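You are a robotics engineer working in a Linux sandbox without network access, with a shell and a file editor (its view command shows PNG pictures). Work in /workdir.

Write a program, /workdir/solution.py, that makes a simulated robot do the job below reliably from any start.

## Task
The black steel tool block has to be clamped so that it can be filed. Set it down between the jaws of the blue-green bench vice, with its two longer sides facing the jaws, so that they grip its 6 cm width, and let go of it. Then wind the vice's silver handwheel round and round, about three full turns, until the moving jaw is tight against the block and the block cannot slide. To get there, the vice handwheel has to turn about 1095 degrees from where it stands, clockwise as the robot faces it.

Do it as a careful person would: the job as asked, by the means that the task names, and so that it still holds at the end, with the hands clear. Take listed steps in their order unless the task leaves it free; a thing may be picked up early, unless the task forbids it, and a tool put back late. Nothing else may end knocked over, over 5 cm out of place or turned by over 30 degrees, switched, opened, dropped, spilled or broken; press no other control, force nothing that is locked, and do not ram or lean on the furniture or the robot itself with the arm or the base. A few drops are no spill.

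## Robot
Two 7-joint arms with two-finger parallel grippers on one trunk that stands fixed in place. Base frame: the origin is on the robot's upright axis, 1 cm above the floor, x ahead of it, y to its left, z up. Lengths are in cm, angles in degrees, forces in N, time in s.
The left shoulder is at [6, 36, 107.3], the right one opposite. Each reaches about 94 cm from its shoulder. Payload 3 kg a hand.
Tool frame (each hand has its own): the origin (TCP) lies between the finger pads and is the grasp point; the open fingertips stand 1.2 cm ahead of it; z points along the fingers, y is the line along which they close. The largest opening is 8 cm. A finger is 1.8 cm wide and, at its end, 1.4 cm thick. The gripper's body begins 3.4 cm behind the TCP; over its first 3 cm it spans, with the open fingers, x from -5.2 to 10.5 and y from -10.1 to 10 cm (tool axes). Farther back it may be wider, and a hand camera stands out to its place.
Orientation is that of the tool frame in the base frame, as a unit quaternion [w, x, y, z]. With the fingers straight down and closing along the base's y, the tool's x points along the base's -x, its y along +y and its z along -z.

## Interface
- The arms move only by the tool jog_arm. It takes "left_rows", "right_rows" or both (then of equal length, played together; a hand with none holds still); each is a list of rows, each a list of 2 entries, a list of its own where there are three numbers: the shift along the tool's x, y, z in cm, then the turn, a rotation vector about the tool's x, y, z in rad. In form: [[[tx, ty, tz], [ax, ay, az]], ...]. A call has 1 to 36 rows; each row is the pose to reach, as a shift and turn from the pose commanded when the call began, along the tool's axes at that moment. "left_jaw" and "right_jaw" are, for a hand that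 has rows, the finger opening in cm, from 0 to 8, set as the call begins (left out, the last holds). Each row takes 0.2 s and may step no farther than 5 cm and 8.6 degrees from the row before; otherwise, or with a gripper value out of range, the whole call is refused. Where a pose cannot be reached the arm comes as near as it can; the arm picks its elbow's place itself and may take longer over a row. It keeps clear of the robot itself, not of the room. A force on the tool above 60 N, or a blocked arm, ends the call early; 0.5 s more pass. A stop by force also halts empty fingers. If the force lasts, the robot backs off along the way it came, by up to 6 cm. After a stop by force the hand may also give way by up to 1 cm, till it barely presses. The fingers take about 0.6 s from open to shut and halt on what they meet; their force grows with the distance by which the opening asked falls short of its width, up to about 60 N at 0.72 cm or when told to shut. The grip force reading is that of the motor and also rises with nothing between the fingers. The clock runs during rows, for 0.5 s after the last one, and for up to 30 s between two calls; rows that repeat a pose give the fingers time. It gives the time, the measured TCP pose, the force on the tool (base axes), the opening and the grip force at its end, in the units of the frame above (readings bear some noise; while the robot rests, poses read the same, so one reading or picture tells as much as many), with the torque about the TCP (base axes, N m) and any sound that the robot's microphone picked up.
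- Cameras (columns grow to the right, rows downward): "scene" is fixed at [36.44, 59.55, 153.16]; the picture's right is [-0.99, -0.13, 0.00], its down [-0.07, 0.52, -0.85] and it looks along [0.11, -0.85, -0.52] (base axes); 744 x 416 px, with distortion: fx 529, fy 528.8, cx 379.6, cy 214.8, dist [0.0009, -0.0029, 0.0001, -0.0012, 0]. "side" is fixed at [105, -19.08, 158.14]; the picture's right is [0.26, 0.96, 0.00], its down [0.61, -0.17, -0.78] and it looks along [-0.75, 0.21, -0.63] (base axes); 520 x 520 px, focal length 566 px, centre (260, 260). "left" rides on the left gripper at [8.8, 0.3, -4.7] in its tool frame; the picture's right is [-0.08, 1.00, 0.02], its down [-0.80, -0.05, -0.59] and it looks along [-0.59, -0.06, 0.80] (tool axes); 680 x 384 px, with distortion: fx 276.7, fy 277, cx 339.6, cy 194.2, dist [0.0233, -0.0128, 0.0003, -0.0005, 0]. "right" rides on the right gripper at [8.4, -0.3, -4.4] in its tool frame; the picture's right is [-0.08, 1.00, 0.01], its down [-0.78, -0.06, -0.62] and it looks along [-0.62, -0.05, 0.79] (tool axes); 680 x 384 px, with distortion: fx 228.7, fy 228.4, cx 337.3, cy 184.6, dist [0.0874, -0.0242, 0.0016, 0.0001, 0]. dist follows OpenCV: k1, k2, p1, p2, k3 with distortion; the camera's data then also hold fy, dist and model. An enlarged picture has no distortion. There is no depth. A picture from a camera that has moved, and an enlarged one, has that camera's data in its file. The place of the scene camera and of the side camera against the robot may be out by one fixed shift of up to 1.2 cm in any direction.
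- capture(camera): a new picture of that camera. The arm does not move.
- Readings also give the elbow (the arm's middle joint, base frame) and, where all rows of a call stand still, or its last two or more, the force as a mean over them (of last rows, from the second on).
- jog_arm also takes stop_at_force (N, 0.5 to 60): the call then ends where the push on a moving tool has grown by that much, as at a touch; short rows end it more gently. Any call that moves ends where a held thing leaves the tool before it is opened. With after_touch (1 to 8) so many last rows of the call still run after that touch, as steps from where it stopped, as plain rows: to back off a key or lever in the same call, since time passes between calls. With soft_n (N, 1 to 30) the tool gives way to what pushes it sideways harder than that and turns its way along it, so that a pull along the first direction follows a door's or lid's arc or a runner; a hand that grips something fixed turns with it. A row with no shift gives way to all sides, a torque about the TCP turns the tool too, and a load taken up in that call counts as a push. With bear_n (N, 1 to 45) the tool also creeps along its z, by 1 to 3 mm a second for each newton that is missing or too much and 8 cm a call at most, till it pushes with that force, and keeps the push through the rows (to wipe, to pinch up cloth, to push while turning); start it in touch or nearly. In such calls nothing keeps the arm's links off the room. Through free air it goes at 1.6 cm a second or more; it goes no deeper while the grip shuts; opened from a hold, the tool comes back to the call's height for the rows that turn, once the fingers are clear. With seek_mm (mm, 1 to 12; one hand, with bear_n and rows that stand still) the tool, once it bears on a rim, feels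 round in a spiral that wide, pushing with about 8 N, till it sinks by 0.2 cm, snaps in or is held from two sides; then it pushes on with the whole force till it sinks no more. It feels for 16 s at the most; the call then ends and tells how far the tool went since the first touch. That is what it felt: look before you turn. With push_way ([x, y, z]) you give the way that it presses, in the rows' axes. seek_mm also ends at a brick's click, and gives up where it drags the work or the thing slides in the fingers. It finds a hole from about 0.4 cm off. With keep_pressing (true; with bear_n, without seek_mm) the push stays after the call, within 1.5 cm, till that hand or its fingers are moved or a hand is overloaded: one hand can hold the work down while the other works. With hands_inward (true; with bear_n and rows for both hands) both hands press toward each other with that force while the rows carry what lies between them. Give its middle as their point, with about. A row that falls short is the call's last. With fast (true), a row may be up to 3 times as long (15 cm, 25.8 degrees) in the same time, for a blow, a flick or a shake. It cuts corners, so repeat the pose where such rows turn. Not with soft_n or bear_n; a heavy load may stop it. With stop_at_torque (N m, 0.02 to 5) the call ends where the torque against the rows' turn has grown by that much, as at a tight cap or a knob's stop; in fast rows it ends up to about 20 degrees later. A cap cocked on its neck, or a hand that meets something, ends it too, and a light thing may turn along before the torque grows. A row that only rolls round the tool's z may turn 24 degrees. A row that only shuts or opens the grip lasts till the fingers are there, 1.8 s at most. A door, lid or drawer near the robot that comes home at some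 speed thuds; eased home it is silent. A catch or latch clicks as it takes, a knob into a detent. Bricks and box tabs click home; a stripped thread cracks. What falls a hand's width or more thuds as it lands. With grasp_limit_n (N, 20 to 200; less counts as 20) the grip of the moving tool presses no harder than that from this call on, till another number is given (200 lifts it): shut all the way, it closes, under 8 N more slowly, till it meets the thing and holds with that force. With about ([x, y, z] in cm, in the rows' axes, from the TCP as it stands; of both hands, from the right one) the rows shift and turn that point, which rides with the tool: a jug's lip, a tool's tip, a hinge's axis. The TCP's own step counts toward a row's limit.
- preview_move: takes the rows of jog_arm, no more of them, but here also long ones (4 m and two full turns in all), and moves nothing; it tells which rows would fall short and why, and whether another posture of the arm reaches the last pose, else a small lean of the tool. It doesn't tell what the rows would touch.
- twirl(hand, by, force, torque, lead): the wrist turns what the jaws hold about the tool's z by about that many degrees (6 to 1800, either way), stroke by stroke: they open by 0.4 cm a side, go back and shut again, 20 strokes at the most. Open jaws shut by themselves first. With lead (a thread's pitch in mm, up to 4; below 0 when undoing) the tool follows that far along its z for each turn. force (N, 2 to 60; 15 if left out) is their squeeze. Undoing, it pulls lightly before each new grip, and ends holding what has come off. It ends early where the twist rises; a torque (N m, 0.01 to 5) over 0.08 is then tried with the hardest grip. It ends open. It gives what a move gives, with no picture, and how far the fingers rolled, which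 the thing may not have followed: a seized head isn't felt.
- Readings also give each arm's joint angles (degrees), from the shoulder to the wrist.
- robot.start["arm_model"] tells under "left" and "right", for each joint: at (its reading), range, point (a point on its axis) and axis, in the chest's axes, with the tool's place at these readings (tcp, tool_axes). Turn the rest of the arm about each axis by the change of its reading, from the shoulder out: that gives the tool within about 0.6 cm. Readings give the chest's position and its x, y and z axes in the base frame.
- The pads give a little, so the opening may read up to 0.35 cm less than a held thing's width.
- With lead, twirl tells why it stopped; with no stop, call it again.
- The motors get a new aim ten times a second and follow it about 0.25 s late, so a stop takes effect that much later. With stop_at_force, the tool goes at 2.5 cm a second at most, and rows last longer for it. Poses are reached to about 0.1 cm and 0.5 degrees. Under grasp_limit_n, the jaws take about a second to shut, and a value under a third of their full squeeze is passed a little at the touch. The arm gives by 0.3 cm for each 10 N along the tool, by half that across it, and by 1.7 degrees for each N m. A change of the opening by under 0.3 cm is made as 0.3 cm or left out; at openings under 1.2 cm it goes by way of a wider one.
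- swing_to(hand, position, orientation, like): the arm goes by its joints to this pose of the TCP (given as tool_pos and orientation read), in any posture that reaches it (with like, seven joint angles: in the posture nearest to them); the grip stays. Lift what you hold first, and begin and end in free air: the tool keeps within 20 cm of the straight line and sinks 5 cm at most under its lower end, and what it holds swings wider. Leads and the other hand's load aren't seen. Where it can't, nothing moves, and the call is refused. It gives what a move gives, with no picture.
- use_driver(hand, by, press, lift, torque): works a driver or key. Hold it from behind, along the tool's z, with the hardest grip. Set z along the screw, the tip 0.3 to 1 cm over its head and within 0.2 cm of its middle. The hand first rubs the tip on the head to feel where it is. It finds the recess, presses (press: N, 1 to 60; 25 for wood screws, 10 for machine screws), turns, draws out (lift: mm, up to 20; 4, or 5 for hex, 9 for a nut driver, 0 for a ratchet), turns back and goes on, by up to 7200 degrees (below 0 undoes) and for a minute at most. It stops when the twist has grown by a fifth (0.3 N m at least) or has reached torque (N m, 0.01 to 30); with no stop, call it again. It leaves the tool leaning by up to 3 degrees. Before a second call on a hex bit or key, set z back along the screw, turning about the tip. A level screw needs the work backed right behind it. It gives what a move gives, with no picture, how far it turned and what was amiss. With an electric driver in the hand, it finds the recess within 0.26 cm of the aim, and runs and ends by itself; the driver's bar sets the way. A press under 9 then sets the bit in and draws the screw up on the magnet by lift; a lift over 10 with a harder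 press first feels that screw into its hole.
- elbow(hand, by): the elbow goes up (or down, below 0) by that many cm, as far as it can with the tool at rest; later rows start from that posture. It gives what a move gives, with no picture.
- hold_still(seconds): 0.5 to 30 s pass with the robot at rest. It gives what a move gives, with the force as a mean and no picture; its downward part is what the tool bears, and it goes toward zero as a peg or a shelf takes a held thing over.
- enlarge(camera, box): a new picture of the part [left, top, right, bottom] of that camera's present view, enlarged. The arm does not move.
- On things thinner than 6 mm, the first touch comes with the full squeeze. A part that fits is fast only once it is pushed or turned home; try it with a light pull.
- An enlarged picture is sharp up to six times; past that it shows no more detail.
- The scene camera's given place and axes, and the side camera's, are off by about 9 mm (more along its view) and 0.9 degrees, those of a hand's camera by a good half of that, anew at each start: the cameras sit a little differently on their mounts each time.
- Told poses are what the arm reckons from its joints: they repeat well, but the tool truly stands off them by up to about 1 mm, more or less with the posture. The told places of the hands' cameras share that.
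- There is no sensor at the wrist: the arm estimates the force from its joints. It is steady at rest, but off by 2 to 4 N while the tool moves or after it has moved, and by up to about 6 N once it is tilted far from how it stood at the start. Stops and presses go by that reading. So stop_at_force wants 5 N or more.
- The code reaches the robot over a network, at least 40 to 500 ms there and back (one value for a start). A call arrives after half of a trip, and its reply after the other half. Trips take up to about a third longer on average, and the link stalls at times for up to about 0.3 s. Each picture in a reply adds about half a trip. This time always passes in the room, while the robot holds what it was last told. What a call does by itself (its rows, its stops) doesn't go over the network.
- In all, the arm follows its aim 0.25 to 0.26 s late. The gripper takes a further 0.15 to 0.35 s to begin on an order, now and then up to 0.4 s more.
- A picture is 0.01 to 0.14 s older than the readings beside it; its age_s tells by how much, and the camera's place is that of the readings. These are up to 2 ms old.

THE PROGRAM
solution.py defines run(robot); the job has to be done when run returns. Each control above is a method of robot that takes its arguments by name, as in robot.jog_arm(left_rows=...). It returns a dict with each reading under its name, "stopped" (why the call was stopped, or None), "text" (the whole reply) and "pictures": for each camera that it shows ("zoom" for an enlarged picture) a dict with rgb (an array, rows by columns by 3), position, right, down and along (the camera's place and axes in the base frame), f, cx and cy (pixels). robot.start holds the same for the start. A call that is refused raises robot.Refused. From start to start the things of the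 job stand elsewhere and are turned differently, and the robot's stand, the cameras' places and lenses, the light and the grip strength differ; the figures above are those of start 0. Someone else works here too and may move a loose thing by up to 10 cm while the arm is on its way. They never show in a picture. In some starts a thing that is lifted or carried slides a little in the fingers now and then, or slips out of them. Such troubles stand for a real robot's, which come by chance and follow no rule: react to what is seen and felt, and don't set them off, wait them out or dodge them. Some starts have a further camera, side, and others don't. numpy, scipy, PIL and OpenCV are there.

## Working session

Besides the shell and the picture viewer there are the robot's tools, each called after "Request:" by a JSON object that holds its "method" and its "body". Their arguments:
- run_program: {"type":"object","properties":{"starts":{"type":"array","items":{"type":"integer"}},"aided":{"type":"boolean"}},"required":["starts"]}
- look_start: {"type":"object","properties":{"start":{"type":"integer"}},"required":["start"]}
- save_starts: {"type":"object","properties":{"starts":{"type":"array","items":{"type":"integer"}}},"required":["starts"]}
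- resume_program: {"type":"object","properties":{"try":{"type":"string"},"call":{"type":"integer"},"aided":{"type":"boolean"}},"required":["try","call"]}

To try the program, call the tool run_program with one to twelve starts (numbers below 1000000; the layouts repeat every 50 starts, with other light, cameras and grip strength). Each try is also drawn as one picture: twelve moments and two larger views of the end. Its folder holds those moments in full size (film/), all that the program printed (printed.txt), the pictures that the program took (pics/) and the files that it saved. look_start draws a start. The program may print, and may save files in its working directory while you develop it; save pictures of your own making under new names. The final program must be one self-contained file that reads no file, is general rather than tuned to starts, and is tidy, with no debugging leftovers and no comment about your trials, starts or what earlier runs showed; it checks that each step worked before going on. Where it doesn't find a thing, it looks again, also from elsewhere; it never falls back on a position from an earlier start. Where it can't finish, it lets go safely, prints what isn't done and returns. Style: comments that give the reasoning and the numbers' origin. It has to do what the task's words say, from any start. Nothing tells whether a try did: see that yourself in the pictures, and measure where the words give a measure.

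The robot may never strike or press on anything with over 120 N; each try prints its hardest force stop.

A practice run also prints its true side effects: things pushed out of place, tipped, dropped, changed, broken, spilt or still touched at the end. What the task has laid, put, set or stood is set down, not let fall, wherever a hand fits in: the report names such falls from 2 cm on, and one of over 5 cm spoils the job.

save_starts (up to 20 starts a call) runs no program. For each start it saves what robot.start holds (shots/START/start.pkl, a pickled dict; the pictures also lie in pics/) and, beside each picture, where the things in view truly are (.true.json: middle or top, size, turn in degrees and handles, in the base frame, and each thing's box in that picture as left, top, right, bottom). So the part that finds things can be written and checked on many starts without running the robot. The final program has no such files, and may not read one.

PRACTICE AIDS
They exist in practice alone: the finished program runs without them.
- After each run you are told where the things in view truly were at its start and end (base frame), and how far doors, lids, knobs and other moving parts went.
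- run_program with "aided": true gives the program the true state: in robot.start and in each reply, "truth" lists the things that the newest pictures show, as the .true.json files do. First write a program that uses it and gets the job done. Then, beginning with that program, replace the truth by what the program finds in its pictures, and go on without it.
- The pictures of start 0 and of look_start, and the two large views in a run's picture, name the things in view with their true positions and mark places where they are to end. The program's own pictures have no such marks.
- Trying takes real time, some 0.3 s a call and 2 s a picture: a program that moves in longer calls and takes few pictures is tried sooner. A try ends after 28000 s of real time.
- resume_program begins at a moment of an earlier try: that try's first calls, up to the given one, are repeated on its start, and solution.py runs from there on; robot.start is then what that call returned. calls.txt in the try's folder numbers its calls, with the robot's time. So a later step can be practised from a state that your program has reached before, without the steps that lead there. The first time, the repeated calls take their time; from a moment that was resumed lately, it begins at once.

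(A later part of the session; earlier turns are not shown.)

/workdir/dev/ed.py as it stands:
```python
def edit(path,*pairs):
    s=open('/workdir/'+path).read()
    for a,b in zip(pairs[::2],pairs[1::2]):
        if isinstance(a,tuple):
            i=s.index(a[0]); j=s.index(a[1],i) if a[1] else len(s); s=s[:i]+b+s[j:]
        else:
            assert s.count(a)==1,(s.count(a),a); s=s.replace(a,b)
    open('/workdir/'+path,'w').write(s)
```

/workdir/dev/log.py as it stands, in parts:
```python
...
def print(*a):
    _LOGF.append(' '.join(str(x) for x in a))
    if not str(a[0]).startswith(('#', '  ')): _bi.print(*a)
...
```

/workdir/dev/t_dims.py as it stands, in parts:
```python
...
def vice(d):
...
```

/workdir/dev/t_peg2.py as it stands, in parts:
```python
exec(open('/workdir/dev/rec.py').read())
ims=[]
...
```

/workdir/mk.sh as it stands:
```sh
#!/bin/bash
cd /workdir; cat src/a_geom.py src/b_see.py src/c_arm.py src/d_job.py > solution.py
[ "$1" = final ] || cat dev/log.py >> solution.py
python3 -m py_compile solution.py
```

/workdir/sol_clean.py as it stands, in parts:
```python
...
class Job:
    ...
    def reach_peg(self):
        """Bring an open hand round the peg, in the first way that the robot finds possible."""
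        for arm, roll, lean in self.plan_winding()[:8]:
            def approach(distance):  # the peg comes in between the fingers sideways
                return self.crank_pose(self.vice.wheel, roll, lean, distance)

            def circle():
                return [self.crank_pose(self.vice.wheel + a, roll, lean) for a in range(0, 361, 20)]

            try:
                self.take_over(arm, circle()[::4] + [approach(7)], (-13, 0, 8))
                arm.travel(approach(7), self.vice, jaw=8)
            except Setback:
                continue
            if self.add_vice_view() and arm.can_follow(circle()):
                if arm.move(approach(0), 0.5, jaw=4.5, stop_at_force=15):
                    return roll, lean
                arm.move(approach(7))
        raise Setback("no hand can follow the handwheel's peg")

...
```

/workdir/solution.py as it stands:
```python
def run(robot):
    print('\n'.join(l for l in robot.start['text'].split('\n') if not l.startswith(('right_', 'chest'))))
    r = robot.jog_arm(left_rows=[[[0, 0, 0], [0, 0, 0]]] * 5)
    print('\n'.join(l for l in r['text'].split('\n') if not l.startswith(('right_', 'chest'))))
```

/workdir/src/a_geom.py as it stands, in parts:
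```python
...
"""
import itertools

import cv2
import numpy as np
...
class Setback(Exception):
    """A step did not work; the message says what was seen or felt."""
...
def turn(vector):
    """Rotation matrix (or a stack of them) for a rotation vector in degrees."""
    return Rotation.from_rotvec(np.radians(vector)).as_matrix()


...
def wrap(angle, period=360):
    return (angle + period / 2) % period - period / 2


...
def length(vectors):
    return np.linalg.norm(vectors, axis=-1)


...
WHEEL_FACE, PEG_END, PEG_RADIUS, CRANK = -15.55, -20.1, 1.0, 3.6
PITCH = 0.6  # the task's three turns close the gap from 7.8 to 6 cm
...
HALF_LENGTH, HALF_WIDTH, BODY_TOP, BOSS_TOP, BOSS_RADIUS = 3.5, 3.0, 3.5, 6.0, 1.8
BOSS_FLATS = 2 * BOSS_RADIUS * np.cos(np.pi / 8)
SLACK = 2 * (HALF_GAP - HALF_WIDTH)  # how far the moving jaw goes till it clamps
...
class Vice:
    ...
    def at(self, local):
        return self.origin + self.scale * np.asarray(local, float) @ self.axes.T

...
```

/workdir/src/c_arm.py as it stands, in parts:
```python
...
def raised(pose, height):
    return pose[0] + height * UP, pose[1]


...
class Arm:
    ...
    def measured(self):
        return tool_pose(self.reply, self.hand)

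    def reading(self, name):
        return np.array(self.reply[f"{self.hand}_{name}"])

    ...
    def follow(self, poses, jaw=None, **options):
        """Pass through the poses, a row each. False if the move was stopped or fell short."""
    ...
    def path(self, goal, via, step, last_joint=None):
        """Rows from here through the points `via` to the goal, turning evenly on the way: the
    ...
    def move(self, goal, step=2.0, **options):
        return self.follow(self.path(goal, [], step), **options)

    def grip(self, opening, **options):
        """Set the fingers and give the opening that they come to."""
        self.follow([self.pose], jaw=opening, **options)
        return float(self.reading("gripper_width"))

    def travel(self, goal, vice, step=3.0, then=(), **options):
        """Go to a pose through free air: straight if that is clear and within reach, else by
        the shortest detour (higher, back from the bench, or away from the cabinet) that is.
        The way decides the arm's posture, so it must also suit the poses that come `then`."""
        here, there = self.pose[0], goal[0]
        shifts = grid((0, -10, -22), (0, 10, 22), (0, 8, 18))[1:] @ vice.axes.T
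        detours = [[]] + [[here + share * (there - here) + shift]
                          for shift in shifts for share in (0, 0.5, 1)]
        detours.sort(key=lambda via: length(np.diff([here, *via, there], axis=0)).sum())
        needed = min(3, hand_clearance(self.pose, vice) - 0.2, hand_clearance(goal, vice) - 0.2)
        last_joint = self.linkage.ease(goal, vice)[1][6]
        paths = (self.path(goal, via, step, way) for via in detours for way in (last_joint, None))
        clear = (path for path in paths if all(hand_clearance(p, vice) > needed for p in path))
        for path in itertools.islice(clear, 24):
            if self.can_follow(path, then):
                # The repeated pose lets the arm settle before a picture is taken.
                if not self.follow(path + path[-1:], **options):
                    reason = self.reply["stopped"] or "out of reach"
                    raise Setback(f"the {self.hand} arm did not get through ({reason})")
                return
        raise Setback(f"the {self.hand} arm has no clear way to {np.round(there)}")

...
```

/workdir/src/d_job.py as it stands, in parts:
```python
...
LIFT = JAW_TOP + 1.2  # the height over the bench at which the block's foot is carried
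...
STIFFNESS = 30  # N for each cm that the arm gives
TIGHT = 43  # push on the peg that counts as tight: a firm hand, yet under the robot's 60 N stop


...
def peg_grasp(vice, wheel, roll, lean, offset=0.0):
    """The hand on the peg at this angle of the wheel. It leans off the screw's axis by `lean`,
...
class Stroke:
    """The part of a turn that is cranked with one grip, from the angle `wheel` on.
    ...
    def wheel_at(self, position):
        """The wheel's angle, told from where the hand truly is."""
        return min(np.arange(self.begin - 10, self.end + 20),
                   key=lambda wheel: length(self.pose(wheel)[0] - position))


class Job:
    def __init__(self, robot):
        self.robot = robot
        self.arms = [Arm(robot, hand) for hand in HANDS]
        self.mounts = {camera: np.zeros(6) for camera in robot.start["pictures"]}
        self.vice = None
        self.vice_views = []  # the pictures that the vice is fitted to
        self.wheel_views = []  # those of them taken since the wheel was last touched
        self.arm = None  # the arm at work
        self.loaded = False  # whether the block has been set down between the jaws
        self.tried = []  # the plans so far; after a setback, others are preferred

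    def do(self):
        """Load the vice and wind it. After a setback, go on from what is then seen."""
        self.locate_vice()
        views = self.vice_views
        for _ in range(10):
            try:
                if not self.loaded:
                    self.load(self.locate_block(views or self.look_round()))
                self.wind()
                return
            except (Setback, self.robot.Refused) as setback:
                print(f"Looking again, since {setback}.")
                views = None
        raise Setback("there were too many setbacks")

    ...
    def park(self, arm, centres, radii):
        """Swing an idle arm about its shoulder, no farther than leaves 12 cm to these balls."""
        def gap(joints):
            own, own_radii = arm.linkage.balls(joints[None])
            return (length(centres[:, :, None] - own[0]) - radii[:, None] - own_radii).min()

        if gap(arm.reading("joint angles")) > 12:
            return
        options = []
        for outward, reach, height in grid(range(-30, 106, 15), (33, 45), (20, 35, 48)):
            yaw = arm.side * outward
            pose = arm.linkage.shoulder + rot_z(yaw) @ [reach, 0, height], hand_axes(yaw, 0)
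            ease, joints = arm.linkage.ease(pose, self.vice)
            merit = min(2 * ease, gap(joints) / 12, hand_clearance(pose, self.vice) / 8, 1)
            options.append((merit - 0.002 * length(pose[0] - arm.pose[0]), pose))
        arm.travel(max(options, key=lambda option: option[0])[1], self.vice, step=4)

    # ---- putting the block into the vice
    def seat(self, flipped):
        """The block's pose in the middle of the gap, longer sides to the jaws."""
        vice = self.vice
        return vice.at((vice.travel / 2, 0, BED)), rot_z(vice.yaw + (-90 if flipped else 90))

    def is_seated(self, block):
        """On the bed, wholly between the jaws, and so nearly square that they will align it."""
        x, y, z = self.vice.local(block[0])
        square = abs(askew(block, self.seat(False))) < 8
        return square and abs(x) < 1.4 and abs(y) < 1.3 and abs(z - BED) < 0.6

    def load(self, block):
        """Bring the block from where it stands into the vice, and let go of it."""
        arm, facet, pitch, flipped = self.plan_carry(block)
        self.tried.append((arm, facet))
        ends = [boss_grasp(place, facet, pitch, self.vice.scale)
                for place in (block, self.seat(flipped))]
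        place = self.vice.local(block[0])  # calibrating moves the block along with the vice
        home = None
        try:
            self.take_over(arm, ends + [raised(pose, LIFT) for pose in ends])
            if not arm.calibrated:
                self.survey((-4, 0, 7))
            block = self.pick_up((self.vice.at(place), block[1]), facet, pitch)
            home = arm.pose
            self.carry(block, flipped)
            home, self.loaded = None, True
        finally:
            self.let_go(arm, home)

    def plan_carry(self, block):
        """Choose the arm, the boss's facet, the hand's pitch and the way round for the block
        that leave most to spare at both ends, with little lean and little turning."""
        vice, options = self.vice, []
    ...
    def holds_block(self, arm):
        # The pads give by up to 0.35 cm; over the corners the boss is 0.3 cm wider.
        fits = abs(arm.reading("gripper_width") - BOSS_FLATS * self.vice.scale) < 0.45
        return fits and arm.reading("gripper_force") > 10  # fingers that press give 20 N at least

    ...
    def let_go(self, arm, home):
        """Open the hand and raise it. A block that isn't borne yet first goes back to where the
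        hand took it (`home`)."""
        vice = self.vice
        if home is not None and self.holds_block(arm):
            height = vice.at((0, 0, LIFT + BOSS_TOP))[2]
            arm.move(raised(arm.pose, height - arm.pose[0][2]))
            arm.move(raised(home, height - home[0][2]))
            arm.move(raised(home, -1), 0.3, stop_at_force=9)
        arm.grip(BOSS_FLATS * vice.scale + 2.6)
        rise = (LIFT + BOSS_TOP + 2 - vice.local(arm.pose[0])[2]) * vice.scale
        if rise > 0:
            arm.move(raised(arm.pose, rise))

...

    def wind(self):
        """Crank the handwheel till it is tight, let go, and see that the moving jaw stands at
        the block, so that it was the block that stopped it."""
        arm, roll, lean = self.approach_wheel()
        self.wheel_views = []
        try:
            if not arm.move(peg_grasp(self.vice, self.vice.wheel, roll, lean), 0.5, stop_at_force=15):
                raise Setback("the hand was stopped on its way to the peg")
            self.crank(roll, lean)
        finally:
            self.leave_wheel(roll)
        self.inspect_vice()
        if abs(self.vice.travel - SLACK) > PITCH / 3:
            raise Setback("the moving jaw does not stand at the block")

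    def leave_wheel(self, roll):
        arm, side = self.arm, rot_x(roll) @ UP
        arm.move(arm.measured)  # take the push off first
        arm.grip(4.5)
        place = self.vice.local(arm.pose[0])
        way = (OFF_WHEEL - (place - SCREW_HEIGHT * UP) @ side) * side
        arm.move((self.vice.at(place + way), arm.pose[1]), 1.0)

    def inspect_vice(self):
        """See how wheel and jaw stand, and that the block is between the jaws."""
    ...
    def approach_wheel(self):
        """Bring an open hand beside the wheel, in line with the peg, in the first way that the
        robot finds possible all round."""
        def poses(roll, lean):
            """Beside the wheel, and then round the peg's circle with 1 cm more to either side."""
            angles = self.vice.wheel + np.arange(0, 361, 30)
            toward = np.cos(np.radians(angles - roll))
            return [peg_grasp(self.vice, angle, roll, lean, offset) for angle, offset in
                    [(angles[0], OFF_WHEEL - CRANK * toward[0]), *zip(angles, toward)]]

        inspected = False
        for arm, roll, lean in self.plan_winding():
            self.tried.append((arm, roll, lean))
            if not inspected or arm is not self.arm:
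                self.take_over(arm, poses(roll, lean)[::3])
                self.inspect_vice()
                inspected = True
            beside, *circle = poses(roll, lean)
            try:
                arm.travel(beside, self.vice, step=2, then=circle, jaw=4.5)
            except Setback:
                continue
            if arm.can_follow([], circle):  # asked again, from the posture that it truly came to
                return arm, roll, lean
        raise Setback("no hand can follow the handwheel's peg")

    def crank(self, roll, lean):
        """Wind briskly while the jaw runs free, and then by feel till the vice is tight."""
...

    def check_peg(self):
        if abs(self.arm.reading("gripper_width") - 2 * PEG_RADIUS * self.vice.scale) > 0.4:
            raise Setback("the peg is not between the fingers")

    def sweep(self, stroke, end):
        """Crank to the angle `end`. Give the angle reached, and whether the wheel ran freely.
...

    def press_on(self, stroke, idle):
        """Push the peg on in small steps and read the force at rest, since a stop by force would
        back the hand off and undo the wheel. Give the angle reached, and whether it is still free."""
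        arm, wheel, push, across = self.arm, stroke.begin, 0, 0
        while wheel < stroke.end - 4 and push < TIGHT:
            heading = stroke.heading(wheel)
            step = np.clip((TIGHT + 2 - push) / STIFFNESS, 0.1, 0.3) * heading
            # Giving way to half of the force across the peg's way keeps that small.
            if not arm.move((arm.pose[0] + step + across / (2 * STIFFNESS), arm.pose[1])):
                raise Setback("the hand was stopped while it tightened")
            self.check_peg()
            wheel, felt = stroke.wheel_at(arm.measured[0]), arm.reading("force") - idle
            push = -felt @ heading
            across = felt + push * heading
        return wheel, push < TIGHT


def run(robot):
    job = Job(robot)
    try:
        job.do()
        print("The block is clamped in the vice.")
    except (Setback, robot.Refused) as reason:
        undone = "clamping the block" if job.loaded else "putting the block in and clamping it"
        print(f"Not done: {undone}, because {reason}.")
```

```bash
cd /workdir && grep -E 'press_on|leave_wheel|grip_peg' runs/019_start57/log.txt | grep -n press_on | head -3; grep -E 'press_on|leave_wheel|grip_peg' runs/019_start57/log.txt | awk '/press_on/{f=1} f' | awk 'NR<=45 || NR%12==0' | head -75 | cut -c1-170; diff runs/019_start57/solution.py <(cat src/a_geom.py src/b_see.py src/c_arm.py src/d_job.py dev/log.py) | head -80
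```

```text
58:#175 t298.9 move<press_on l n1 p[23.23, -50.27, 102.19] F[4.2, 12.2, 9.4] w2.13/25.9 q[48, 64, 43, 72, 143, 50, -75]
59:#176 t299.9 move<press_on l n1 p[23.21, -50.28, 102.2] F[8.5, 12.3, 5.8] w2.13/25.3 q[48, 64, 43, 72, 143, 50, -75]
60:#177 t300.9 move<press_on l n1 p[23.01, -50.46, 102.33] F[8.5, 11.8, 2.7] w2.13/26.0 q[49, 64, 43, 71, 144, 49, -75]
#175 t298.9 move<press_on l n1 p[23.23, -50.27, 102.19] F[4.2, 12.2, 9.4] w2.13/25.9 q[48, 64, 43, 72, 143, 50, -75]
#176 t299.9 move<press_on l n1 p[23.21, -50.28, 102.2] F[8.5, 12.3, 5.8] w2.13/25.3 q[48, 64, 43, 72, 143, 50, -75]
#177 t300.9 move<press_on l n1 p[23.01, -50.46, 102.33] F[8.5, 11.8, 2.7] w2.13/26.0 q[49, 64, 43, 71, 144, 49, -75]
#178 t302.0 move<press_on l n1 p[22.81, -50.65, 102.47] F[9.2, 8.7, 0.0] w2.13/26.0 q[49, 64, 43, 71, 144, 49, -75]
#179 t303.0 move<press_on l n1 p[22.72, -50.71, 102.5] F[10.6, 12.2, -0.2] w2.09/26.1 q[49, 64, 43, 70, 144, 49, -76]
#180 t304.1 move<press_on l n1 p[22.55, -50.84, 102.59] F[12.2, 13.9, 1.3] w2.13/25.8 q[50, 64, 43, 70, 144, 48, -76]
#181 t305.1 move<press_on l n1 p[22.37, -51.02, 102.65] F[12.9, 13.2, -0.4] w2.13/25.9 q[50, 64, 43, 70, 144, 48, -76]
#182 t306.1 move<press_on l n1 p[22.01, -51.34, 102.78] F[13.2, 9.2, -1.0] w2.13/25.9 q[50, 64, 43, 69, 144, 48, -76]
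#183 t307.1 move<press_on l n1 p[21.73, -51.57, 102.83] F[12.9, 8.3, -0.5] w2.13/25.9 q[51, 64, 43, 68, 144, 47, -76]
#184 t308.2 move<press_on l n1 p[21.53, -51.77, 102.88] F[12.0, 10.1, 1.9] w2.09/25.9 q[51, 65, 43, 67, 144, 47, -76]
#185 t309.2 move<press_on l n1 p[21.4, -51.87, 102.9] F[12.7, 13.2, 2.6] w2.09/26.0 q[52, 65, 43, 67, 145, 47, -76]
#186 t310.2 move<press_on l n1 p[21.32, -51.94, 102.9] F[14.7, 15.9, 2.4] w2.09/26.4 q[52, 65, 43, 67, 145, 47, -76]
#187 t311.3 move<press_on l n1 p[21.22, -52.05, 102.9] F[16.2, 18.0, 2.9] w2.09/25.9 q[52, 65, 43, 66, 145, 47, -76]
#188 t312.9 move<press_on l n1 p[21.15, -52.13, 102.88] F[17.8, 19.4, 1.9] w2.09/26.1 q[45, 76, 62, 64, 133, 39, -86]
#189 t314.0 move<press_on l n1 p[21.02, -52.25, 102.88] F[19.7, 24.6, 1.6] w2.09/26.4 q[45, 76, 62, 63, 134, 39, -86]
#190 t315.0 move<press_on l n1 p[20.73, -52.55, 102.94] F[19.0, 19.6, 3.5] w2.01/26.0 q[46, 76, 62, 62, 133, 39, -86]
#191 t316.4 move<press_on l n1 p[19.82, -53.04, 103.37] F[9.1, 11.4, 12.3] w0.0/21.1 q[48, 74, 58, 62, 136, 40, -83]
#192 t317.4 move<leave_wheel l n1 p[19.81, -53.04, 103.37] F[1.4, 0.8, 4.3] w0.0/21.4 q[48, 74, 58, 62, 136, 40, -83]
#193 t318.9 grip<leave_wheel l n1 p[19.71, -52.99, 103.25] F[1.2, 1.4, 0.8] w4.45/0.2 q[48, 74, 58, 62, 136, 40, -84]
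#194 t322.7 move<leave_wheel l n15 p[29.14, -44.71, 95.95] F[1.4, 1.5, 3.7] w4.45/0.1 q[32, 72, 55, 81, 128, 51, -79]
#340 t409.3 _grip_peg<crank l n1 p[21.08, -51.94, 101.84] F[0.7, 1.8, 1.0] w3.34/0.1 q[52, 66, 42, 67, 145, 48, -75]
#341 t410.8 move<_grip_peg<crank l n1 p[21.24, -51.9, 101.93] F[-0.6, 2.3, 0.3] w3.34/0.1 q[52, 65, 42, 67, 145, 48, -75]
#342 t412.4 grip<_grip_peg<crank l n1 p[21.38, -51.84, 102.21] F[1.5, 8.4, 3.2] w2.13/23.6 q[52, 65, 42, 67, 145, 48, -75]
#343 t414.0 move<press_on l n1 p[21.38, -51.84, 102.21] F[3.8, 12.8, 3.9] w2.13/22.7 q[52, 65, 42, 67, 145, 48, -76]
#344 t415.0 move<press_on l n1 p[21.38, -51.84, 102.21] F[7.9, 16.6, 4.0] w2.13/23.2 q[52, 65, 42, 67, 145, 48, -76]
#345 t416.1 move<press_on l n1 p[21.38, -51.84, 102.21] F[11.7, 18.5, 4.6] w2.13/23.1 q[52, 65, 42, 67, 145, 48, -76]
#346 t417.1 move<press_on l n1 p[21.38, -51.85, 102.21] F[14.4, 25.3, 5.5] w2.13/22.7 q[52, 65, 42, 67, 145, 48, -76]
#347 t418.1 move<press_on l n1 p[21.38, -51.85, 102.21] F[20.0, 26.8, 3.9] w2.13/22.8 q[52, 65, 42, 67, 146, 48, -76]
#348 t419.1 move<press_on l n1 p[21.35, -51.88, 102.21] F[22.4, 30.2, 4.3] w2.13/23.1 q[52, 65, 42, 67, 146, 48, -76]
#349 t420.8 move<press_on l n1 p[21.23, -52.02, 102.25] F[23.9, 30.7, 5.7] w2.13/23.5 q[44, 77, 64, 64, 133, 40, -86]
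#350 t421.8 move<press_on l n1 p[21.21, -52.04, 102.26] F[28.1, 32.6, 7.4] w2.13/22.8 q[45, 76, 62, 64, 134, 41, -86]
#351 t422.9 move<press_on l n1 p[21.21, -52.04, 102.26] F[27.9, 31.7, 6.8] w2.13/22.9 q[45, 76, 62, 64, 134, 41, -86]
#352 t423.9 move<press_on l n1 p[21.21, -52.04, 102.26] F[28.0, 31.7, 6.8] w2.13/23.5 q[45, 76, 62, 64, 134, 41, -86]
#353 t424.9 move<press_on l n1 p[21.21, -52.04, 102.26] F[27.9, 31.7, 6.7] w2.13/23.2 q[45, 76, 62, 64, 134, 41, -86]
#354 t426.0 move<press_on l n1 p[21.2, -52.05, 102.26] F[27.8, 31.5, 6.7] w2.13/23.0 q[45, 76, 62, 64, 134, 41, -86]
#355 t427.0 move<press_on l n1 p[21.2, -52.05, 102.26] F[27.8, 31.5, 6.5] w2.13/23.2 q[45, 76, 62, 64, 134, 41, -86]
#356 t428.0 move<press_on l n1 p[21.2, -52.05, 102.26] F[27.8, 31.5, 6.6] w2.13/23.4 q[45, 76, 62, 64, 134, 41, -86]
#357 t429.1 move<press_on l n1 p[21.2, -52.05, 102.26] F[27.8, 31.4, 6.7] w2.13/22.8 q[45, 76, 62, 64, 134, 41, -86]
#358 t430.1 move<press_on l n1 p[21.19, -52.05, 102.25] F[27.7, 31.4, 6.7] w2.13/22.9 q[45, 76, 62, 64, 134, 41, -86]
#359 t431.1 move<press_on l n1 p[21.19, -52.06, 102.25] F[27.8, 31.4, 6.5] w2.13/23.0 q[45, 76, 62, 64, 134, 41, -86]
#360 t432.2 move<press_on l n1 p[21.19, -52.06, 102.25] F[27.7, 31.4, 6.5] w2.13/23.0 q[45, 76, 62, 64, 134, 41, -86]
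#361 t433.2 move<press_on l n1 p[21.19, -52.06, 102.25] F[27.7, 31.2, 6.4] w2.13/23.0 q[45, 76, 62, 64, 134, 41, -86]
#362 t434.2 move<press_on l n1 p[21.19, -52.06, 102.25] F[27.7, 31.2, 6.5] w2.13/23.2 q[45, 76, 62, 64, 134, 41, -86]
#363 t435.3 move<press_on l n1 p[21.18, -52.06, 102.25] F[27.7, 31.1, 6.6] w2.13/23.1 q[45, 76, 62, 64, 134, 41, -86]
#364 t436.3 move<press_on l n1 p[21.18, -52.07, 102.25] F[27.7, 31.1, 6.5] w2.13/22.7 q[45, 76, 62, 64, 134, 41, -86]
#367 t439.4 move<press_on l n1 p[21.16, -52.09, 102.23] F[27.6, 30.9, 6.5] w2.13/23.1 q[45, 76, 62, 64, 134, 41, -86]
#379 t451.8 move<press_on l n1 p[21.14, -52.11, 102.23] F[27.2, 30.2, 6.4] w2.13/22.6 q[45, 76, 62, 64, 134, 41, -86]
#391 t464.2 move<press_on l n1 p[21.12, -52.13, 102.24] F[27.1, 29.7, 6.4] w2.13/23.1 q[45, 76, 62, 64, 134, 41, -86]
#403 t476.6 move<press_on l n1 p[21.1, -52.14, 102.25] F[26.7, 29.2, 6.5] w2.13/23.1 q[45, 76, 62, 64, 134, 41, -86]
#415 t489.1 move<press_on l n1 p[21.09, -52.16, 102.25] F[26.3, 30.8, 6.5] w2.13/23.0 q[45, 76, 62, 64, 134, 41, -86]
#427 t501.5 move<press_on l n1 p[21.08, -52.17, 102.25] F[26.2, 30.3, 6.5] w2.13/23.3 q[45, 76, 62, 64, 134, 40, -86]
#439 t513.9 move<press_on l n1 p[21.06, -52.18, 102.26] F[25.8, 30.0, 6.6] w2.13/23.1 q[45, 76, 62, 64, 134, 40, -86]
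#451 t526.2 move<press_on l n1 p[21.06, -52.18, 102.27] F[25.7, 29.3, 6.5] w2.13/23.4 q[45, 76, 62, 64, 134, 40, -86]
#463 t538.6 move<press_on l n1 p[21.03, -52.2, 102.28] F[25.4, 27.6, 6.3] w2.13/22.6 q[45, 76, 62, 64, 134, 40, -86]
#475 t551.0 move<press_on l n1 p[21.0, -52.22, 102.31] F[25.1, 26.8, 6.4] w2.13/23.0 q[45, 76, 62, 64, 134, 40, -86] left hand out of reach, approached as far as the arm 
#796 t787.8 move<press_on l n1 p[21.08, -51.44, 101.99] F[11.3, 19.8, 7.3] w2.13/21.1 q[42, 85, 72, 61, 96, 40, -66]
#807 t802.6 move<leave_wheel l n13 p[28.93, -44.71, 95.9] F[-1.5, 0.8, 4.6] w4.52/0.1 q[28, 84, 65, 74, 95, 49, -66]
1360,1376d1359
< 
< def _W(job):
<     T = {t['name']: t for t in job.robot._r.capture(camera=job.arm.hand).get('truth', [])}
<     return T.get('vice handwheel', {}).get('now', np.nan)
< def _grip_peg(self, stroke, force):
<     arm = self.arm
<     F0 = arm.reading('force') @ self.vice.axes
<     arm.follow([arm.measured], jaw=2 * PEG_RADIUS * self.vice.scale + 1.2)
<     b = _W(self)
<     arm.move(stroke.pose(stroke.begin))
<     idle = arm.reading("force")
<     arm.grip(0, grasp_limit_n=float(force))
<     c = _W(self)
<     print(f"  RG est {stroke.begin:.0f} ({(stroke.begin - stroke.roll) % 360:.0f}) true-est: open {b - stroke.begin:.1f} grip {c - stroke.begin:.1f} Fend {np.round(F0 - idle @ self.vice.axes)} Fgrip {np.round((arm.reading('force') - idle) @ self.vice.axes)} w {arm.reading('gripper_width')}")
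<     self.check_peg()
<     return idle
< Job.grip_peg = _grip_peg
```

```bash
cd /workdir && cp -r src dev/src_v2 && cat > /tmp/e1.py <<'EOF'
import sys; sys.path.insert(0,'/workdir/dev')
from ed import edit
edit('src/c_arm.py',
'''        here, there = self.pose[0], goal[0]
''','''        # At the edge of its reach the robot shortens rows without a word; free air shows it.
        if length(self.measured[0] - self.pose[0]) > 0.4:
            self.pose = self.measured
        here, there = self.pose[0], goal[0]
''')
edit('src/d_job.py',
'''TIGHT = 43  # push on the peg that counts as tight: a firm hand, yet under the robot's 60 N stop
''','''TIGHT = 49  # push on the peg that counts as tight: a firm hand, yet under the robot's 60 N stop
FULL_WIND = 1095  # the wheel's turn till it is tight, as the task gives it
''',
'''        self.tried = []  # the plans so far; after a setback, others are preferred
''','''        self.unwound = None  # the vice as it stood when the hand first came to the wheel
        self.tried = []  # the plans so far; after a setback, others are preferred
''',
'for _ in range(10):','for _ in range(25):',
'''        arm.travel(max(options, key=lambda option: option[0])[1], self.vice, step=4)
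''','''        for _, pose in sorted(options, key=lambda option: -option[0])[:5]:
            with suppress(Setback):
                return arm.travel(pose, self.vice, step=4)
        raise Setback(f"the {arm.hand} arm can't make room")
''',
'''        self.tried.append((arm, facet))
        ends =''','''        ends =''',
'''            home, self.loaded = None, True
        finally:
''','''            home, self.loaded = None, True
        except Setback:
            if home is None or self.holds_block(arm):  # a slip is not the plan's fault
                self.tried.append((arm, facet))
            raise
        finally:
''',
('''        if home is not None and self.holds_block(arm):
            height''','''        arm.grip(BOSS_FLATS * vice.scale + 2.6)'''),
'''        if home is not None:
            height = vice.at((0, 0, LIFT + BOSS_TOP))[2]
            for pose, options in ((raised(arm.pose, height - arm.pose[0][2]), {}),
                                  (raised(home, height - home[0][2]), {}),
                                  (raised(home, -1), {"step": 0.3, "stop_at_force": 9})):
                if self.holds_block(arm):
                    arm.move(pose, **options)
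''',
('''    def wind(self):''','''    def leave_wheel'''),
'''    def wind(self):
        """Crank the handwheel till it is tight, let go, and see that the moving jaw stands at
        the block, so that it was the block that stopped it."""
        roll, lean = self.approach_wheel()
        self.unwound = self.unwound or self.vice
        self.wheel_views, hitch = [], None
        try:
            self.crank(roll, lean)
        except Setback as setback:
            hitch = setback
        finally:
            self.leave_wheel(roll)
        self.inspect_vice()
        if hitch and self.turned() < FULL_WIND:
            raise hitch
        if abs(self.vice.travel - SLACK) > PITCH / 3:
            raise Setback("the moving jaw does not stand at the block")

    def turned(self):
        """How far the wheel is seen to have turned: the jaw counts the turns, the peg the rest."""
        roughly = 360 * (self.vice.travel - self.unwound.travel) / PITCH
        return roughly + wrap(self.vice.wheel - self.unwound.wheel - roughly)

''',
'''                return arm, roll, lean
        raise Setback("no hand''','''                return roll, lean
        raise Setback("no hand''',
('''        vice = self.vice
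        wheel, free = vice.wheel, True''','''    def check_peg'''),
'''        vice = self.vice
        wheel, free = vice.wheel, True
        if not self.arm.move(peg_grasp(vice, wheel, roll, lean), 0.5, stop_at_force=15):
            raise Setback("the hand was stopped on its way to the peg")
        near = wheel + 360 * (SLACK - vice.travel - 0.06) / PITCH  # the jaw is seen to 0.6 mm
        while wheel < near + 240:
            stroke = Stroke(vice, wheel, roll, lean)
            if free and wheel < near - 12:
                self.grip_peg(stroke, 20)  # the lightest grip there is, for the pads brake the peg
                wheel, free = self.sweep(stroke, min(stroke.end, near))
            else:
                # A push on one pad forces the fingers apart at twice their squeeze. Where no pad
                # lies square to the peg's way, friction has to carry it, which takes more.
                slant = np.sin(np.radians((stroke.begin + stroke.end) / 2 - roll))
                self.grip_peg(stroke, 0.63 * TIGHT * (1 + slant ** 2))
                wheel, free = self.press_on(stroke)
                if not free:
                    return
        raise Setback("the handwheel did not come tight")

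    def grip_peg(self, stroke, force):
        """Grip the peg anew for a stroke."""
        arm = self.arm
        arm.follow([arm.measured], jaw=2 * PEG_RADIUS * self.vice.scale + 1.2)
        if not arm.move(stroke.pose(stroke.begin)):
            raise Setback("the hand did not get to its place on the peg")
        arm.grip(0, grasp_limit_n=float(force))
        self.check_peg()

''',
('''    def press_on(self''','''def run(robot)'''),
'''    def press_on(self, stroke):
        """Push the peg on in small steps and read the force at rest, since a stop by force would
        back the hand off and undo the wheel. Give the angle reached, and whether it is free."""
        arm, wheel, push, across = self.arm, stroke.begin, 0, 0
        while wheel < stroke.end - 4 and push < TIGHT:
            heading = stroke.heading(wheel)
            step = np.clip((TIGHT + 1 - push) / STIFFNESS, 0.1, 0.3) * heading
            # Giving way to half of the force across the peg's way keeps that small.
            goal = arm.pose[0] + step + across / (2 * STIFFNESS)
            # Were the arm following, a lead of this size would have made the push long ago.
            lost = length(goal - arm.measured[0]) > 1.7 * TIGHT / STIFFNESS
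            if lost or not arm.move((goal, arm.pose[1])):
                raise Setback("the hand could not push the peg on")
            self.check_peg()
            wheel, felt = stroke.wheel_at(arm.measured[0]), arm.reading("force")
            push = -felt @ heading
            across = felt + push * heading
        return wheel, push < TIGHT


''',
'''print("The block is clamped in the vice.")''','''print(f"The block is clamped; the handwheel has turned {job.turned():.0f} degrees.")''')
edit('src/a_geom.py','import itertools\n','import itertools\nfrom contextlib import suppress\n')
EOF
python3 /tmp/e1.py && ./mk.sh && grep -n "STIFF" src/d_job.py
```

```text
11:STIFFNESS = 30  # N for each cm that the arm gives
485:            step = np.clip((TIGHT + 1 - push) / STIFFNESS, 0.1, 0.3) * heading
487:            goal = arm.pose[0] + step + across / (2 * STIFFNESS)
489:            lost = length(goal - arm.measured[0]) > 1.7 * TIGHT / STIFFNESS
```

Request:
{"method": "run_program", "body": {"starts": [36,57,66,52]}}

```text
start 36: the program ran to its end; ended at 292 s after 184 calls; force stops 0; side effects: none; picture: runs/023_start36/film.png
truly, at the start (base frame, cm): tool block middle [58.3, 2.1, 84.5], turned 26.0 degrees; vice jaws top [67.8, -8.0, 87.0], turned -89.0 degrees; vice handwheel middle [53.2, -8.2, 89.0], turned to 0.0 degrees (shut 0.0, open 360.0); blast cabinet door middle [59.1, -54.6, 103.3], turned to 0.0 degrees (shut 0.0, open 110.0); vice jaw middle [62.2, -8.1, 88.6], slid to 0.0 (shut -1.4, open 2.4); oilstone middle [64.6, 28.6, 82.7], turned -99.0 degrees; wire wheel brush middle [84.7, 40.4, 97.0], turned to 0.0 degrees (shut 0.0, open 360.0); wire brush middle [79.0, 22.1, 83.5], turned -126.0 degrees
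truly, at the end (base frame, cm): tool block middle [68.7, -8.0, 89.9], turned -89.0 degrees; vice jaws top [67.8, -8.0, 87.0], turned -89.0 degrees; vice handwheel middle [53.2, -8.4, 89.0], turned to 1101.4 degrees (shut 0.0, open 360.0); vice jaw middle [64.0, -8.1, 88.6], slid to 1.77 (shut -1.4, open 2.4); rusty hub middle [90.0, 0.8, 84.2], turned -179.0 degrees; wire brush middle [79.0, 22.1, 83.5], turned -126.0 degrees; blast cabinet door middle [59.1, -54.6, 103.3], turned to 0.0 degrees (shut 0.0, open 110.0); rusty hub middle [91.1, 10.4, 84.2], turned 57.0 degrees; to blast tray middle [91.3, 10.4, 82.8], turned -95.0 degrees; oilstone middle [64.6, 28.6, 82.7], turned -99.0 degrees; finishing bench right drawer middle [74.8, 10.4, 69.5], slid to 0.0 (shut 0.0, open 35.8)
truly, parts that move: vice handwheel turns from 0 (shut) to 360 (open) degrees: 0 at the start, -0.1 to 1101.6 on the way, 1101.4 at the end; blast cabinet door turns from 0 (shut) to 110 (open) degrees: 0 at the start, 0 to 0 on the way, 0 at the end; vice jaw slides from -14 (shut) to 24 (open) mm: 0 at the start, 0 to 17.7 on the way, 17.7 at the end; wire wheel brush turns from 0 (shut) to 360 (open) degrees: 0 at the start, 0 to 0 on the way, 0 at the end; finishing bench right drawer slides from 0 (shut) to 358 (open) mm: 0 at the start, 0 to 0 on the way, 0 at the end
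Looking again, since the block is not between the fingers.
Looking again, since the block is not between the fingers.
The block is clamped; the handwheel has turned 1102 degrees.

start 57: the program ran to its end; ended at 430 s after 352 calls; force stops 0; side effects: none; picture: runs/023_start57/film.png
truly, at the start (base frame, cm): tool block middle [43.2, -42.6, 93.8], turned -30.0 degrees; vice jaws top [35.0, -66.3, 96.6], turned -139.0 degrees; vice handwheel middle [24.3, -54.0, 98.8], turned to -0.0 degrees (shut 0.0, open 360.0); vice jaw middle [30.9, -61.6, 98.4], slid to -0.0 (shut -1.6, open 2.7)
truly, at the end (base frame, cm): tool block middle [35.4, -67.2, 99.8], turned 41.0 degrees; vice jaws top [35.0, -66.3, 96.6], turned -139.0 degrees; vice handwheel middle [24.2, -54.1, 98.8], turned to 1098.3 degrees (shut 0.0, open 360.0); vice jaw middle [32.2, -63.1, 98.4], slid to 1.96 (shut -1.6, open 2.7); wire brush middle [59.8, -55.4, 92.8], turned -173.0 degrees; oilstone middle [59.5, -40.2, 91.8], turned -147.0 degrees
truly, parts that move: vice handwheel turns from 0 (shut) to 360 (open) degrees: -0 at the start, -0 to 1098.4 on the way, 1098.3 at the end; vice jaw slides from -16 (shut) to 27 (open) mm: -0 at the start, -0 to 19.6 on the way, 19.6 at the end; finishing bench right drawer slides from 0 (shut) to 399 (open) mm: 0 at the start, 0 to 0 on the way, 0 at the end
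Looking again, since the peg is not between the fingers.
The block is clamped; the handwheel has turned 1097 degrees.

start 66: the program ran to its end; ended at 251 s after 151 calls; force stops 0; side effects: none; picture: runs/023_start66/film.png
truly, at the start (base frame, cm): tool block middle [75.2, 7.3, 89.3], turned -69.0 degrees; vice jaws top [73.2, -12.7, 92.0], turned -89.0 degrees; vice handwheel middle [57.7, -12.9, 94.1], turned to -0.0 degrees (shut 0.0, open 360.0); blast cabinet door middle [64.1, -62.3, 109.3], turned to 0.0 degrees (shut 0.0, open 110.0); oilstone middle [62.5, 13.2, 87.4], turned -79.0 degrees
truly, at the end (base frame, cm): tool block middle [74.2, -12.7, 95.0], turned -89.0 degrees; vice jaws top [73.2, -12.7, 92.0], turned -89.0 degrees; vice handwheel middle [57.7, -13.1, 94.1], turned to 1099.6 degrees (shut 0.0, open 360.0); vice jaw middle [69.2, -12.7, 93.7], slid to 1.88 (shut -1.5, open 2.6); oilstone middle [62.5, 13.2, 87.4], turned -79.0 degrees; wire brush middle [86.0, 15.0, 88.3], turned -92.0 degrees; blast cabinet door middle [64.1, -62.3, 109.3], turned to 0.0 degrees (shut 0.0, open 110.0)
truly, parts that move: vice handwheel turns from 0 (shut) to 360 (open) degrees: -0 at the start, -0 to 1099.6 on the way, 1099.6 at the end; blast cabinet door turns from 0 (shut) to 110 (open) degrees: 0 at the start, 0 to 0 on the way, 0 at the end; vice jaw slides from -15 (shut) to 26 (open) mm: -0 at the start, -0 to 18.8 on the way, 18.8 at the end; finishing bench right drawer slides from 0 (shut) to 381 (open) mm: 0 at the start, 0 to 0 on the way, 0 at the end; wire wheel brush turns from 0 (shut) to 360 (open) degrees: 0 at the start, 0 to 0 on the way, 0 at the end
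The block is clamped; the handwheel has turned 1100 degrees.

start 52: the program ran to its end; ended at 474 s after 259 calls; force stops 0; side effects: none; picture: runs/023_start52/film.png
truly, at the start (base frame, cm): tool block middle [50.5, 55.8, 93.0], turned 6.0 degrees; vice jaws top [61.5, 42.3, 95.8], turned -44.0 degrees; vice handwheel middle [50.3, 30.6, 98.0], turned to 0.0 degrees (shut 0.0, open 360.0)
truly, at the end (base frame, cm): tool block middle [62.2, 43.0, 99.0], turned -44.0 degrees; vice jaws top [61.5, 42.3, 95.8], turned -44.0 degrees; vice handwheel middle [50.4, 30.5, 98.0], turned to 1095.8 degrees (shut 0.0, open 360.0); vice jaw middle [58.6, 39.3, 97.6], slid to 1.95 (shut -1.6, open 2.7); oilstone middle [32.0, 58.8, 91.0], turned -67.0 degrees
truly, parts that move: vice handwheel turns from 0 (shut) to 360 (open) degrees: 0 at the start, -0.6 to 1095.8 on the way, 1095.8 at the end; vice jaw slides from -16 (shut) to 27 (open) mm: 0 at the start, 0 to 19.5 on the way, 19.5 at the end; finishing bench right drawer slides from 0 (shut) to 397 (open) mm: 0 at the start, 0 to 0 on the way, 0 at the end; wire wheel brush turns from 0 (shut) to 360 (open) degrees: 0 at the start, 0 to 0 on the way, 0 at the end
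Looking again, since the hand could not push the peg on.
Looking again, since the hand could not push the peg on.
Looking again, since the hand could not push the peg on.
The block is clamped; the handwheel has turned 1098 degrees.
```

```bash
cd /workdir && for r in 023_start52 023_start57; do echo == $r; grep -E 'press_on|grip<grip_peg|approach_wheel \[|read_wheel|Looking|plan_winding' runs/$r/log.txt | awk '/approach_wheel/{print} /plan_winding/{print} /press_on/{f=1} f&&!/approach_wheel|plan_winding/' | sed -E 's/move<press_on//; s/ t[0-9.]+//' | cut -c1-210 | head -64; done
```

```text
== 023_start52
    plan_winding [['right', 0, 45], ['right', -30, 45], ['right', 0, 60], ['right', 30, 45]]
    approach_wheel [0, 45]
#119  r n1 p[46.45, 29.41, 100.61] F[-4.0, 5.1, -2.1] w2.11/30.5 q[77, 32, -22, 104, -7, 2, 24]
#120  r n1 p[46.46, 29.4, 100.64] F[-7.3, 7.2, -7.7] w2.11/31.0 q[77, 32, -21, 104, -7, 2, 24]
#121  r n1 p[46.59, 29.31, 100.77] F[-6.0, 7.7, -8.6] w2.11/31.4 q[76, 32, -21, 104, -7, 2, 23]
#122  r n1 p[46.79, 29.1, 100.95] F[-6.3, 9.1, -9.0] w2.15/32.7 q[76, 31, -20, 104, -7, 2, 23]
#123  r n1 p[46.95, 28.93, 101.13] F[-3.9, 9.4, -8.7] w2.15/32.1 q[75, 31, -20, 104, -7, 3, 23]
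#124  r n1 p[47.32, 28.63, 101.39] F[-5.5, 3.1, -5.5] w2.11/30.8 q[75, 31, -20, 104, -7, 3, 22]
#125  r n1 p[47.37, 28.58, 101.42] F[-7.9, 4.6, -7.3] w2.11/30.3 q[75, 30, -20, 104, -7, 3, 22]
#126  r n1 p[47.48, 28.47, 101.45] F[-8.4, 8.2, -9.8] w2.11/31.5 q[74, 30, -19, 105, -7, 3, 22]
#127  r n1 p[47.62, 28.35, 101.56] F[-8.3, 9.8, -7.8] w2.11/32.0 q[73, 30, -19, 105, -7, 3, 21]
#128  r n1 p[47.96, 28.04, 101.69] F[-7.2, 9.1, -7.6] w2.15/31.9 q[73, 30, -19, 105, -7, 3, 21]
#129  r n1 p[48.02, 27.97, 101.7] F[-10.4, 11.7, -7.6] w2.15/32.1 q[73, 30, -18, 105, -7, 3, 21]
#130  r n1 p[48.07, 27.91, 101.71] F[-14.4, 12.1, -5.9] w2.11/32.0 q[72, 30, -18, 105, -7, 3, 21]
#131  r n1 p[48.2, 27.78, 101.75] F[-13.8, 12.3, -7.0] w2.11/31.6 q[72, 30, -18, 105, -7, 3, 21]
#132  r n1 p[48.25, 27.73, 101.76] F[-15.4, 16.2, -6.4] w2.11/31.9 q[72, 30, -18, 105, -7, 3, 20]
#133  r n1 p[48.35, 27.67, 101.8] F[-16.7, 19.8, -8.3] w2.11/31.4 q[72, 30, -18, 105, -7, 2, 20]
#134  r n1 p[48.4, 27.62, 101.81] F[-21.5, 18.8, -7.8] w2.11/31.0 q[71, 29, -17, 105, -7, 2, 20]
#135  r n1 p[48.46, 27.54, 101.8] F[-21.5, 23.4, -6.8] w2.11/30.8 q[71, 29, -17, 105, -7, 2, 19]
#136  r n1 p[48.5, 27.51, 101.8] F[-22.7, 26.5, -7.0] w2.11/31.1 q[70, 29, -16, 105, -7, 2, 19]
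#137  r n1 p[48.54, 27.46, 101.8] F[-27.4, 28.4, -4.7] w2.11/31.1 q[70, 29, -16, 106, -7, 2, 19]
    read_wheel_and_jaw [61.58, 42.386, 89.815, 46.365, 1.079, 12.758, 1.753]
Looking again, since the hand could not push the peg on.
    plan_winding [['right', -30, 45], ['right', 0, 60], ['right', 30, 45], ['right', -60, 45]]
    read_wheel_and_jaw [61.57, 42.378, 89.803, 46.359, 1.078, 14.922, 1.747]
    approach_wheel [-30, 45]
#165 grip<grip_peg<crank r n1 p[48.43, 27.57, 101.58] F[1.1, 7.3, -3.1] w2.11/52.5 q[78, 31, -24, 98, -61, 23, 54]
#166  r n1 p[48.43, 27.57, 101.58] F[-1.2, 10.9, -3.1] w2.11/51.8 q[78, 31, -24, 98, -61, 23, 54]
#167  r n1 p[48.43, 27.57, 101.58] F[-6.4, 9.1, -3.0] w2.11/52.4 q[78, 31, -24, 98, -62, 23, 54]
#168  r n1 p[48.43, 27.57, 101.58] F[-7.9, 13.1, -3.1] w2.11/51.6 q[78, 31, -24, 98, -62, 23, 54]
#169  r n1 p[48.43, 27.57, 101.58] F[-11.3, 15.5, -3.1] w2.11/52.2 q[78, 31, -24, 98, -62, 22, 55]
#170  r n1 p[48.43, 27.57, 101.58] F[-15.0, 16.8, -3.1] w2.11/52.5 q[78, 31, -24, 98, -62, 22, 55]
#171  r n1 p[48.44, 27.57, 101.57] F[-18.6, 18.7, -3.1] w2.11/52.4 q[78, 31, -24, 98, -62, 22, 55]
#172  r n1 p[48.44, 27.56, 101.57] F[-22.0, 20.7, -3.0] w2.11/51.4 q[77, 31, -24, 98, -62, 22, 55]
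#173  r n1 p[48.44, 27.56, 101.57] F[-23.3, 25.5, -3.1] w2.11/51.8 q[77, 31, -24, 98, -62, 21, 55]
    read_wheel_and_jaw [61.571, 42.378, 89.81, 46.354, 1.078, 12.593, 1.749]
Looking again, since the hand could not push the peg on.
    plan_winding [['right', 0, 60], ['right', 30, 45], ['right', -60, 45], ['right', 30, 60]]
    read_wheel_and_jaw [61.567, 42.379, 89.798, 46.366, 1.078, 12.513, 1.747]
    approach_wheel [0, 60]
#201 grip<grip_peg<crank r n1 p[48.04, 26.98, 101.38] F[-2.2, 0.7, -0.3] w2.11/31.1 q[54, 28, 2, 98, -14, 25, 21]
#202  r n1 p[48.04, 26.98, 101.38] F[-4.4, 6.1, -0.5] w2.11/31.2 q[54, 28, 2, 98, -14, 25, 21]
#203  r n1 p[48.04, 26.98, 101.38] F[-8.4, 8.2, -0.4] w2.11/31.2 q[54, 28, 2, 98, -14, 24, 21]
#204  r n1 p[48.04, 26.98, 101.38] F[-10.2, 13.0, -0.4] w2.11/31.2 q[54, 28, 3, 98, -14, 24, 21]
#205  r n1 p[48.04, 26.98, 101.38] F[-14.9, 14.4, -0.5] w2.11/30.9 q[54, 28, 3, 98, -14, 24, 21]
#206  r n1 p[48.04, 26.98, 101.38] F[-18.6, 18.3, -2.1] w2.11/31.6 q[54, 28, 3, 98, -14, 24, 20]
#207  r n1 p[48.04, 26.98, 101.38] F[-20.3, 23.0, -1.9] w2.11/31.2 q[54, 28, 3, 98, -14, 24, 20]
#208  r n1 p[48.04, 26.98, 101.38] F[-24.3, 25.5, -2.4] w2.11/31.3 q[54, 28, 3, 98, -14, 24, 20]
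#209  r n1 p[48.06, 26.97, 101.37] F[-26.0, 29.9, -2.8] w2.11/31.6 q[53, 28, 3, 99, -13, 24, 20]
#210  r n1 p[48.08, 26.95, 101.37] F[-29.6, 30.1, -2.3] w2.11/31.8 q[53, 28, 4, 99, -13, 24, 20]
    read_wheel_and_jaw [61.567, 42.379, 89.799, 46.367, 1.078, 12.619, 1.763]
Looking again, since the hand could not push the peg on.
    plan_winding [['right', 30, 45], ['right', -60, 45], ['right', 30, 60], ['right', -30, 60]]
    read_wheel_and_jaw [61.565, 42.379, 89.793, 46.362, 1.078, 14.916, 1.765]
    approach_wheel [30, 45]
#238 grip<grip_peg<crank r n1 p[48.48, 27.56, 101.12] F[0.0, 1.3, -0.2] w2.11/31.5 q[26, 35, 39, 105, 34, -5, -20]
#239  r n1 p[48.47, 27.56, 101.12] F[-0.9, 7.2, -0.8] w2.11/30.9 q[26, 35, 39, 105, 34, -5, -19]
#240  r n1 p[48.47, 27.56, 101.12] F[-6.0, 7.3, 0.4] w2.11/31.3 q[26, 35, 38, 105, 34, -5, -19]
#241  r n1 p[48.47, 27.56, 101.12] F[-9.3, 10.6, 1.4] w2.11/30.9 q[26, 35, 38, 105, 34, -4, -19]
#242  r n1 p[48.48, 27.56, 101.12] F[-10.9, 15.6, -0.1] w2.11/31.1 q[26, 35, 38, 105, 34, -4, -19]
#243  r n1 p[48.48, 27.55, 101.12] F[-14.0, 18.2, 0.9] w2.11/31.8 q[26, 35, 38, 105, 34, -4, -19]
#244  r n1 p[48.48, 27.55, 101.12] F[-18.0, 19.5, 1.9] w2.15/31.5 q[26, 35, 39, 105, 33, -4, -20]
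#245  r n1 p[48.5, 27.53, 101.12] F[-21.3, 20.3, 0.3] w2.15/31.9 q[25, 35, 39, 105, 33, -4, -20]
#246  r n1 p[48.57, 27.45, 101.11] F[-23.6, 26.4, -0.3] w2.15/32.1 q[24, 36, 40, 105, 33, -4, -20]
== 023_start57
    plan_winding [['left', -90, 45], ['left', -60, 45], ['left', -120, 45], ['left', -30, 60]]
    approach_wheel [-120, 45]
    plan_winding [['left', -90, 45], ['left', -60, 45], ['left', -30, 60], ['left', -60, 60]]
    approach_wheel [-120, 45]
#332  l n1 p[21.86, -51.61, 102.2] F[5.3, 9.4, 5.1] w2.13/26.1 q[52, 64, 41, 68, 146, 48, -75]
#333  l n1 p[21.86, -51.61, 102.2] F[7.9, 16.6, 6.2] w2.13/25.8 q[52, 64, 41, 68, 146, 48, -75]
#334  l n1 p[21.85, -51.62, 102.2] F[12.1, 17.3, 4.9] w2.13/26.2 q[52, 64, 41, 68, 146, 48, -75]
#335  l n1 p[21.85, -51.62, 102.2] F[16.4, 21.0, 3.3] w2.13/25.8 q[52, 64, 41, 68, 146, 48, -75]
#336  l n1 p[21.85, -51.62, 102.2] F[19.9, 22.0, 2.4] w2.13/25.7 q[52, 64, 41, 68, 146, 48, -75]
#337  l n1 p[21.71, -51.74, 102.2] F[22.3, 24.9, 1.4] w2.13/26.2 q[53, 64, 41, 67, 146, 48, -76]
#338  l n1 p[21.62, -51.85, 102.19] F[25.2, 26.4, -0.3] w2.13/25.8 q[45, 74, 60, 65, 135, 41, -85]
#339  l n1 p[21.53, -51.92, 102.16] F[27.7, 30.7, 0.5] w2.13/26.1 q[45, 74, 60, 65, 136, 41, -85]
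#340  l n1 p[21.39, -52.05, 102.2] F[29.3, 27.5, 1.4] w2.13/26.0 q[45, 75, 59, 64, 136, 41, -85]
    read_wheel_and_jaw [34.917, -66.368, 90.625, -49.113, 1.075, 16.401, 1.722]
```

```bash
cd /workdir && cat > /tmp/e2.py <<'EOF'
import sys; sys.path.insert(0,'/workdir/dev')
from ed import edit
edit('src/d_job.py',
'''STIFFNESS = 30  # N for each cm that the arm gives
TIGHT = 49 ''','''STIFFNESS = 30  # N for each cm that the arm gives, at its stiffest
TIGHT = 46 ''',
'''                if not free:
                    return
''','''                if not free:
                    return self.nip_up()
''',
'''        arm, wheel, push, across = self.arm, stroke.begin, 0, 0
''','''        arm, wheel, push, across, progress = self.arm, stroke.begin, 0, 0, []
''',
('''            goal = arm.pose[0] + step + across''','''def run(robot)'''),
'''            moved = arm.move((arm.pose[0] + step + across / (2 * STIFFNESS), arm.pose[1]))
            self.check_peg()
            wheel, felt = stroke.wheel_at(arm.measured[0]), arm.reading("force")
            push = -felt @ heading
            across = felt + push * heading
            progress.append(wheel + push)  # each millimetre gains over a degree or a newton
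            if not moved or (len(progress) > 4 and progress[-1] < progress[-5] + 2):
                raise Setback("the hand could not push the peg on")
        return wheel, push < TIGHT

    def nip_up(self):
        """A last twist of the wrist about the peg, with the hardest grip: the pads' friction then
        adds to the torque, with no more force on the tool."""
        arm, screw = self.arm, self.vice.axes[:, 0]
        arm.grip(0, grasp_limit_n=200)
        arm.follow([(arm.pose[0], turn(angle * screw) @ arm.pose[1]) for angle in range(1, 9)])


''')
EOF
python3 /tmp/e2.py && ./mk.sh
```

```text
(no output)
```

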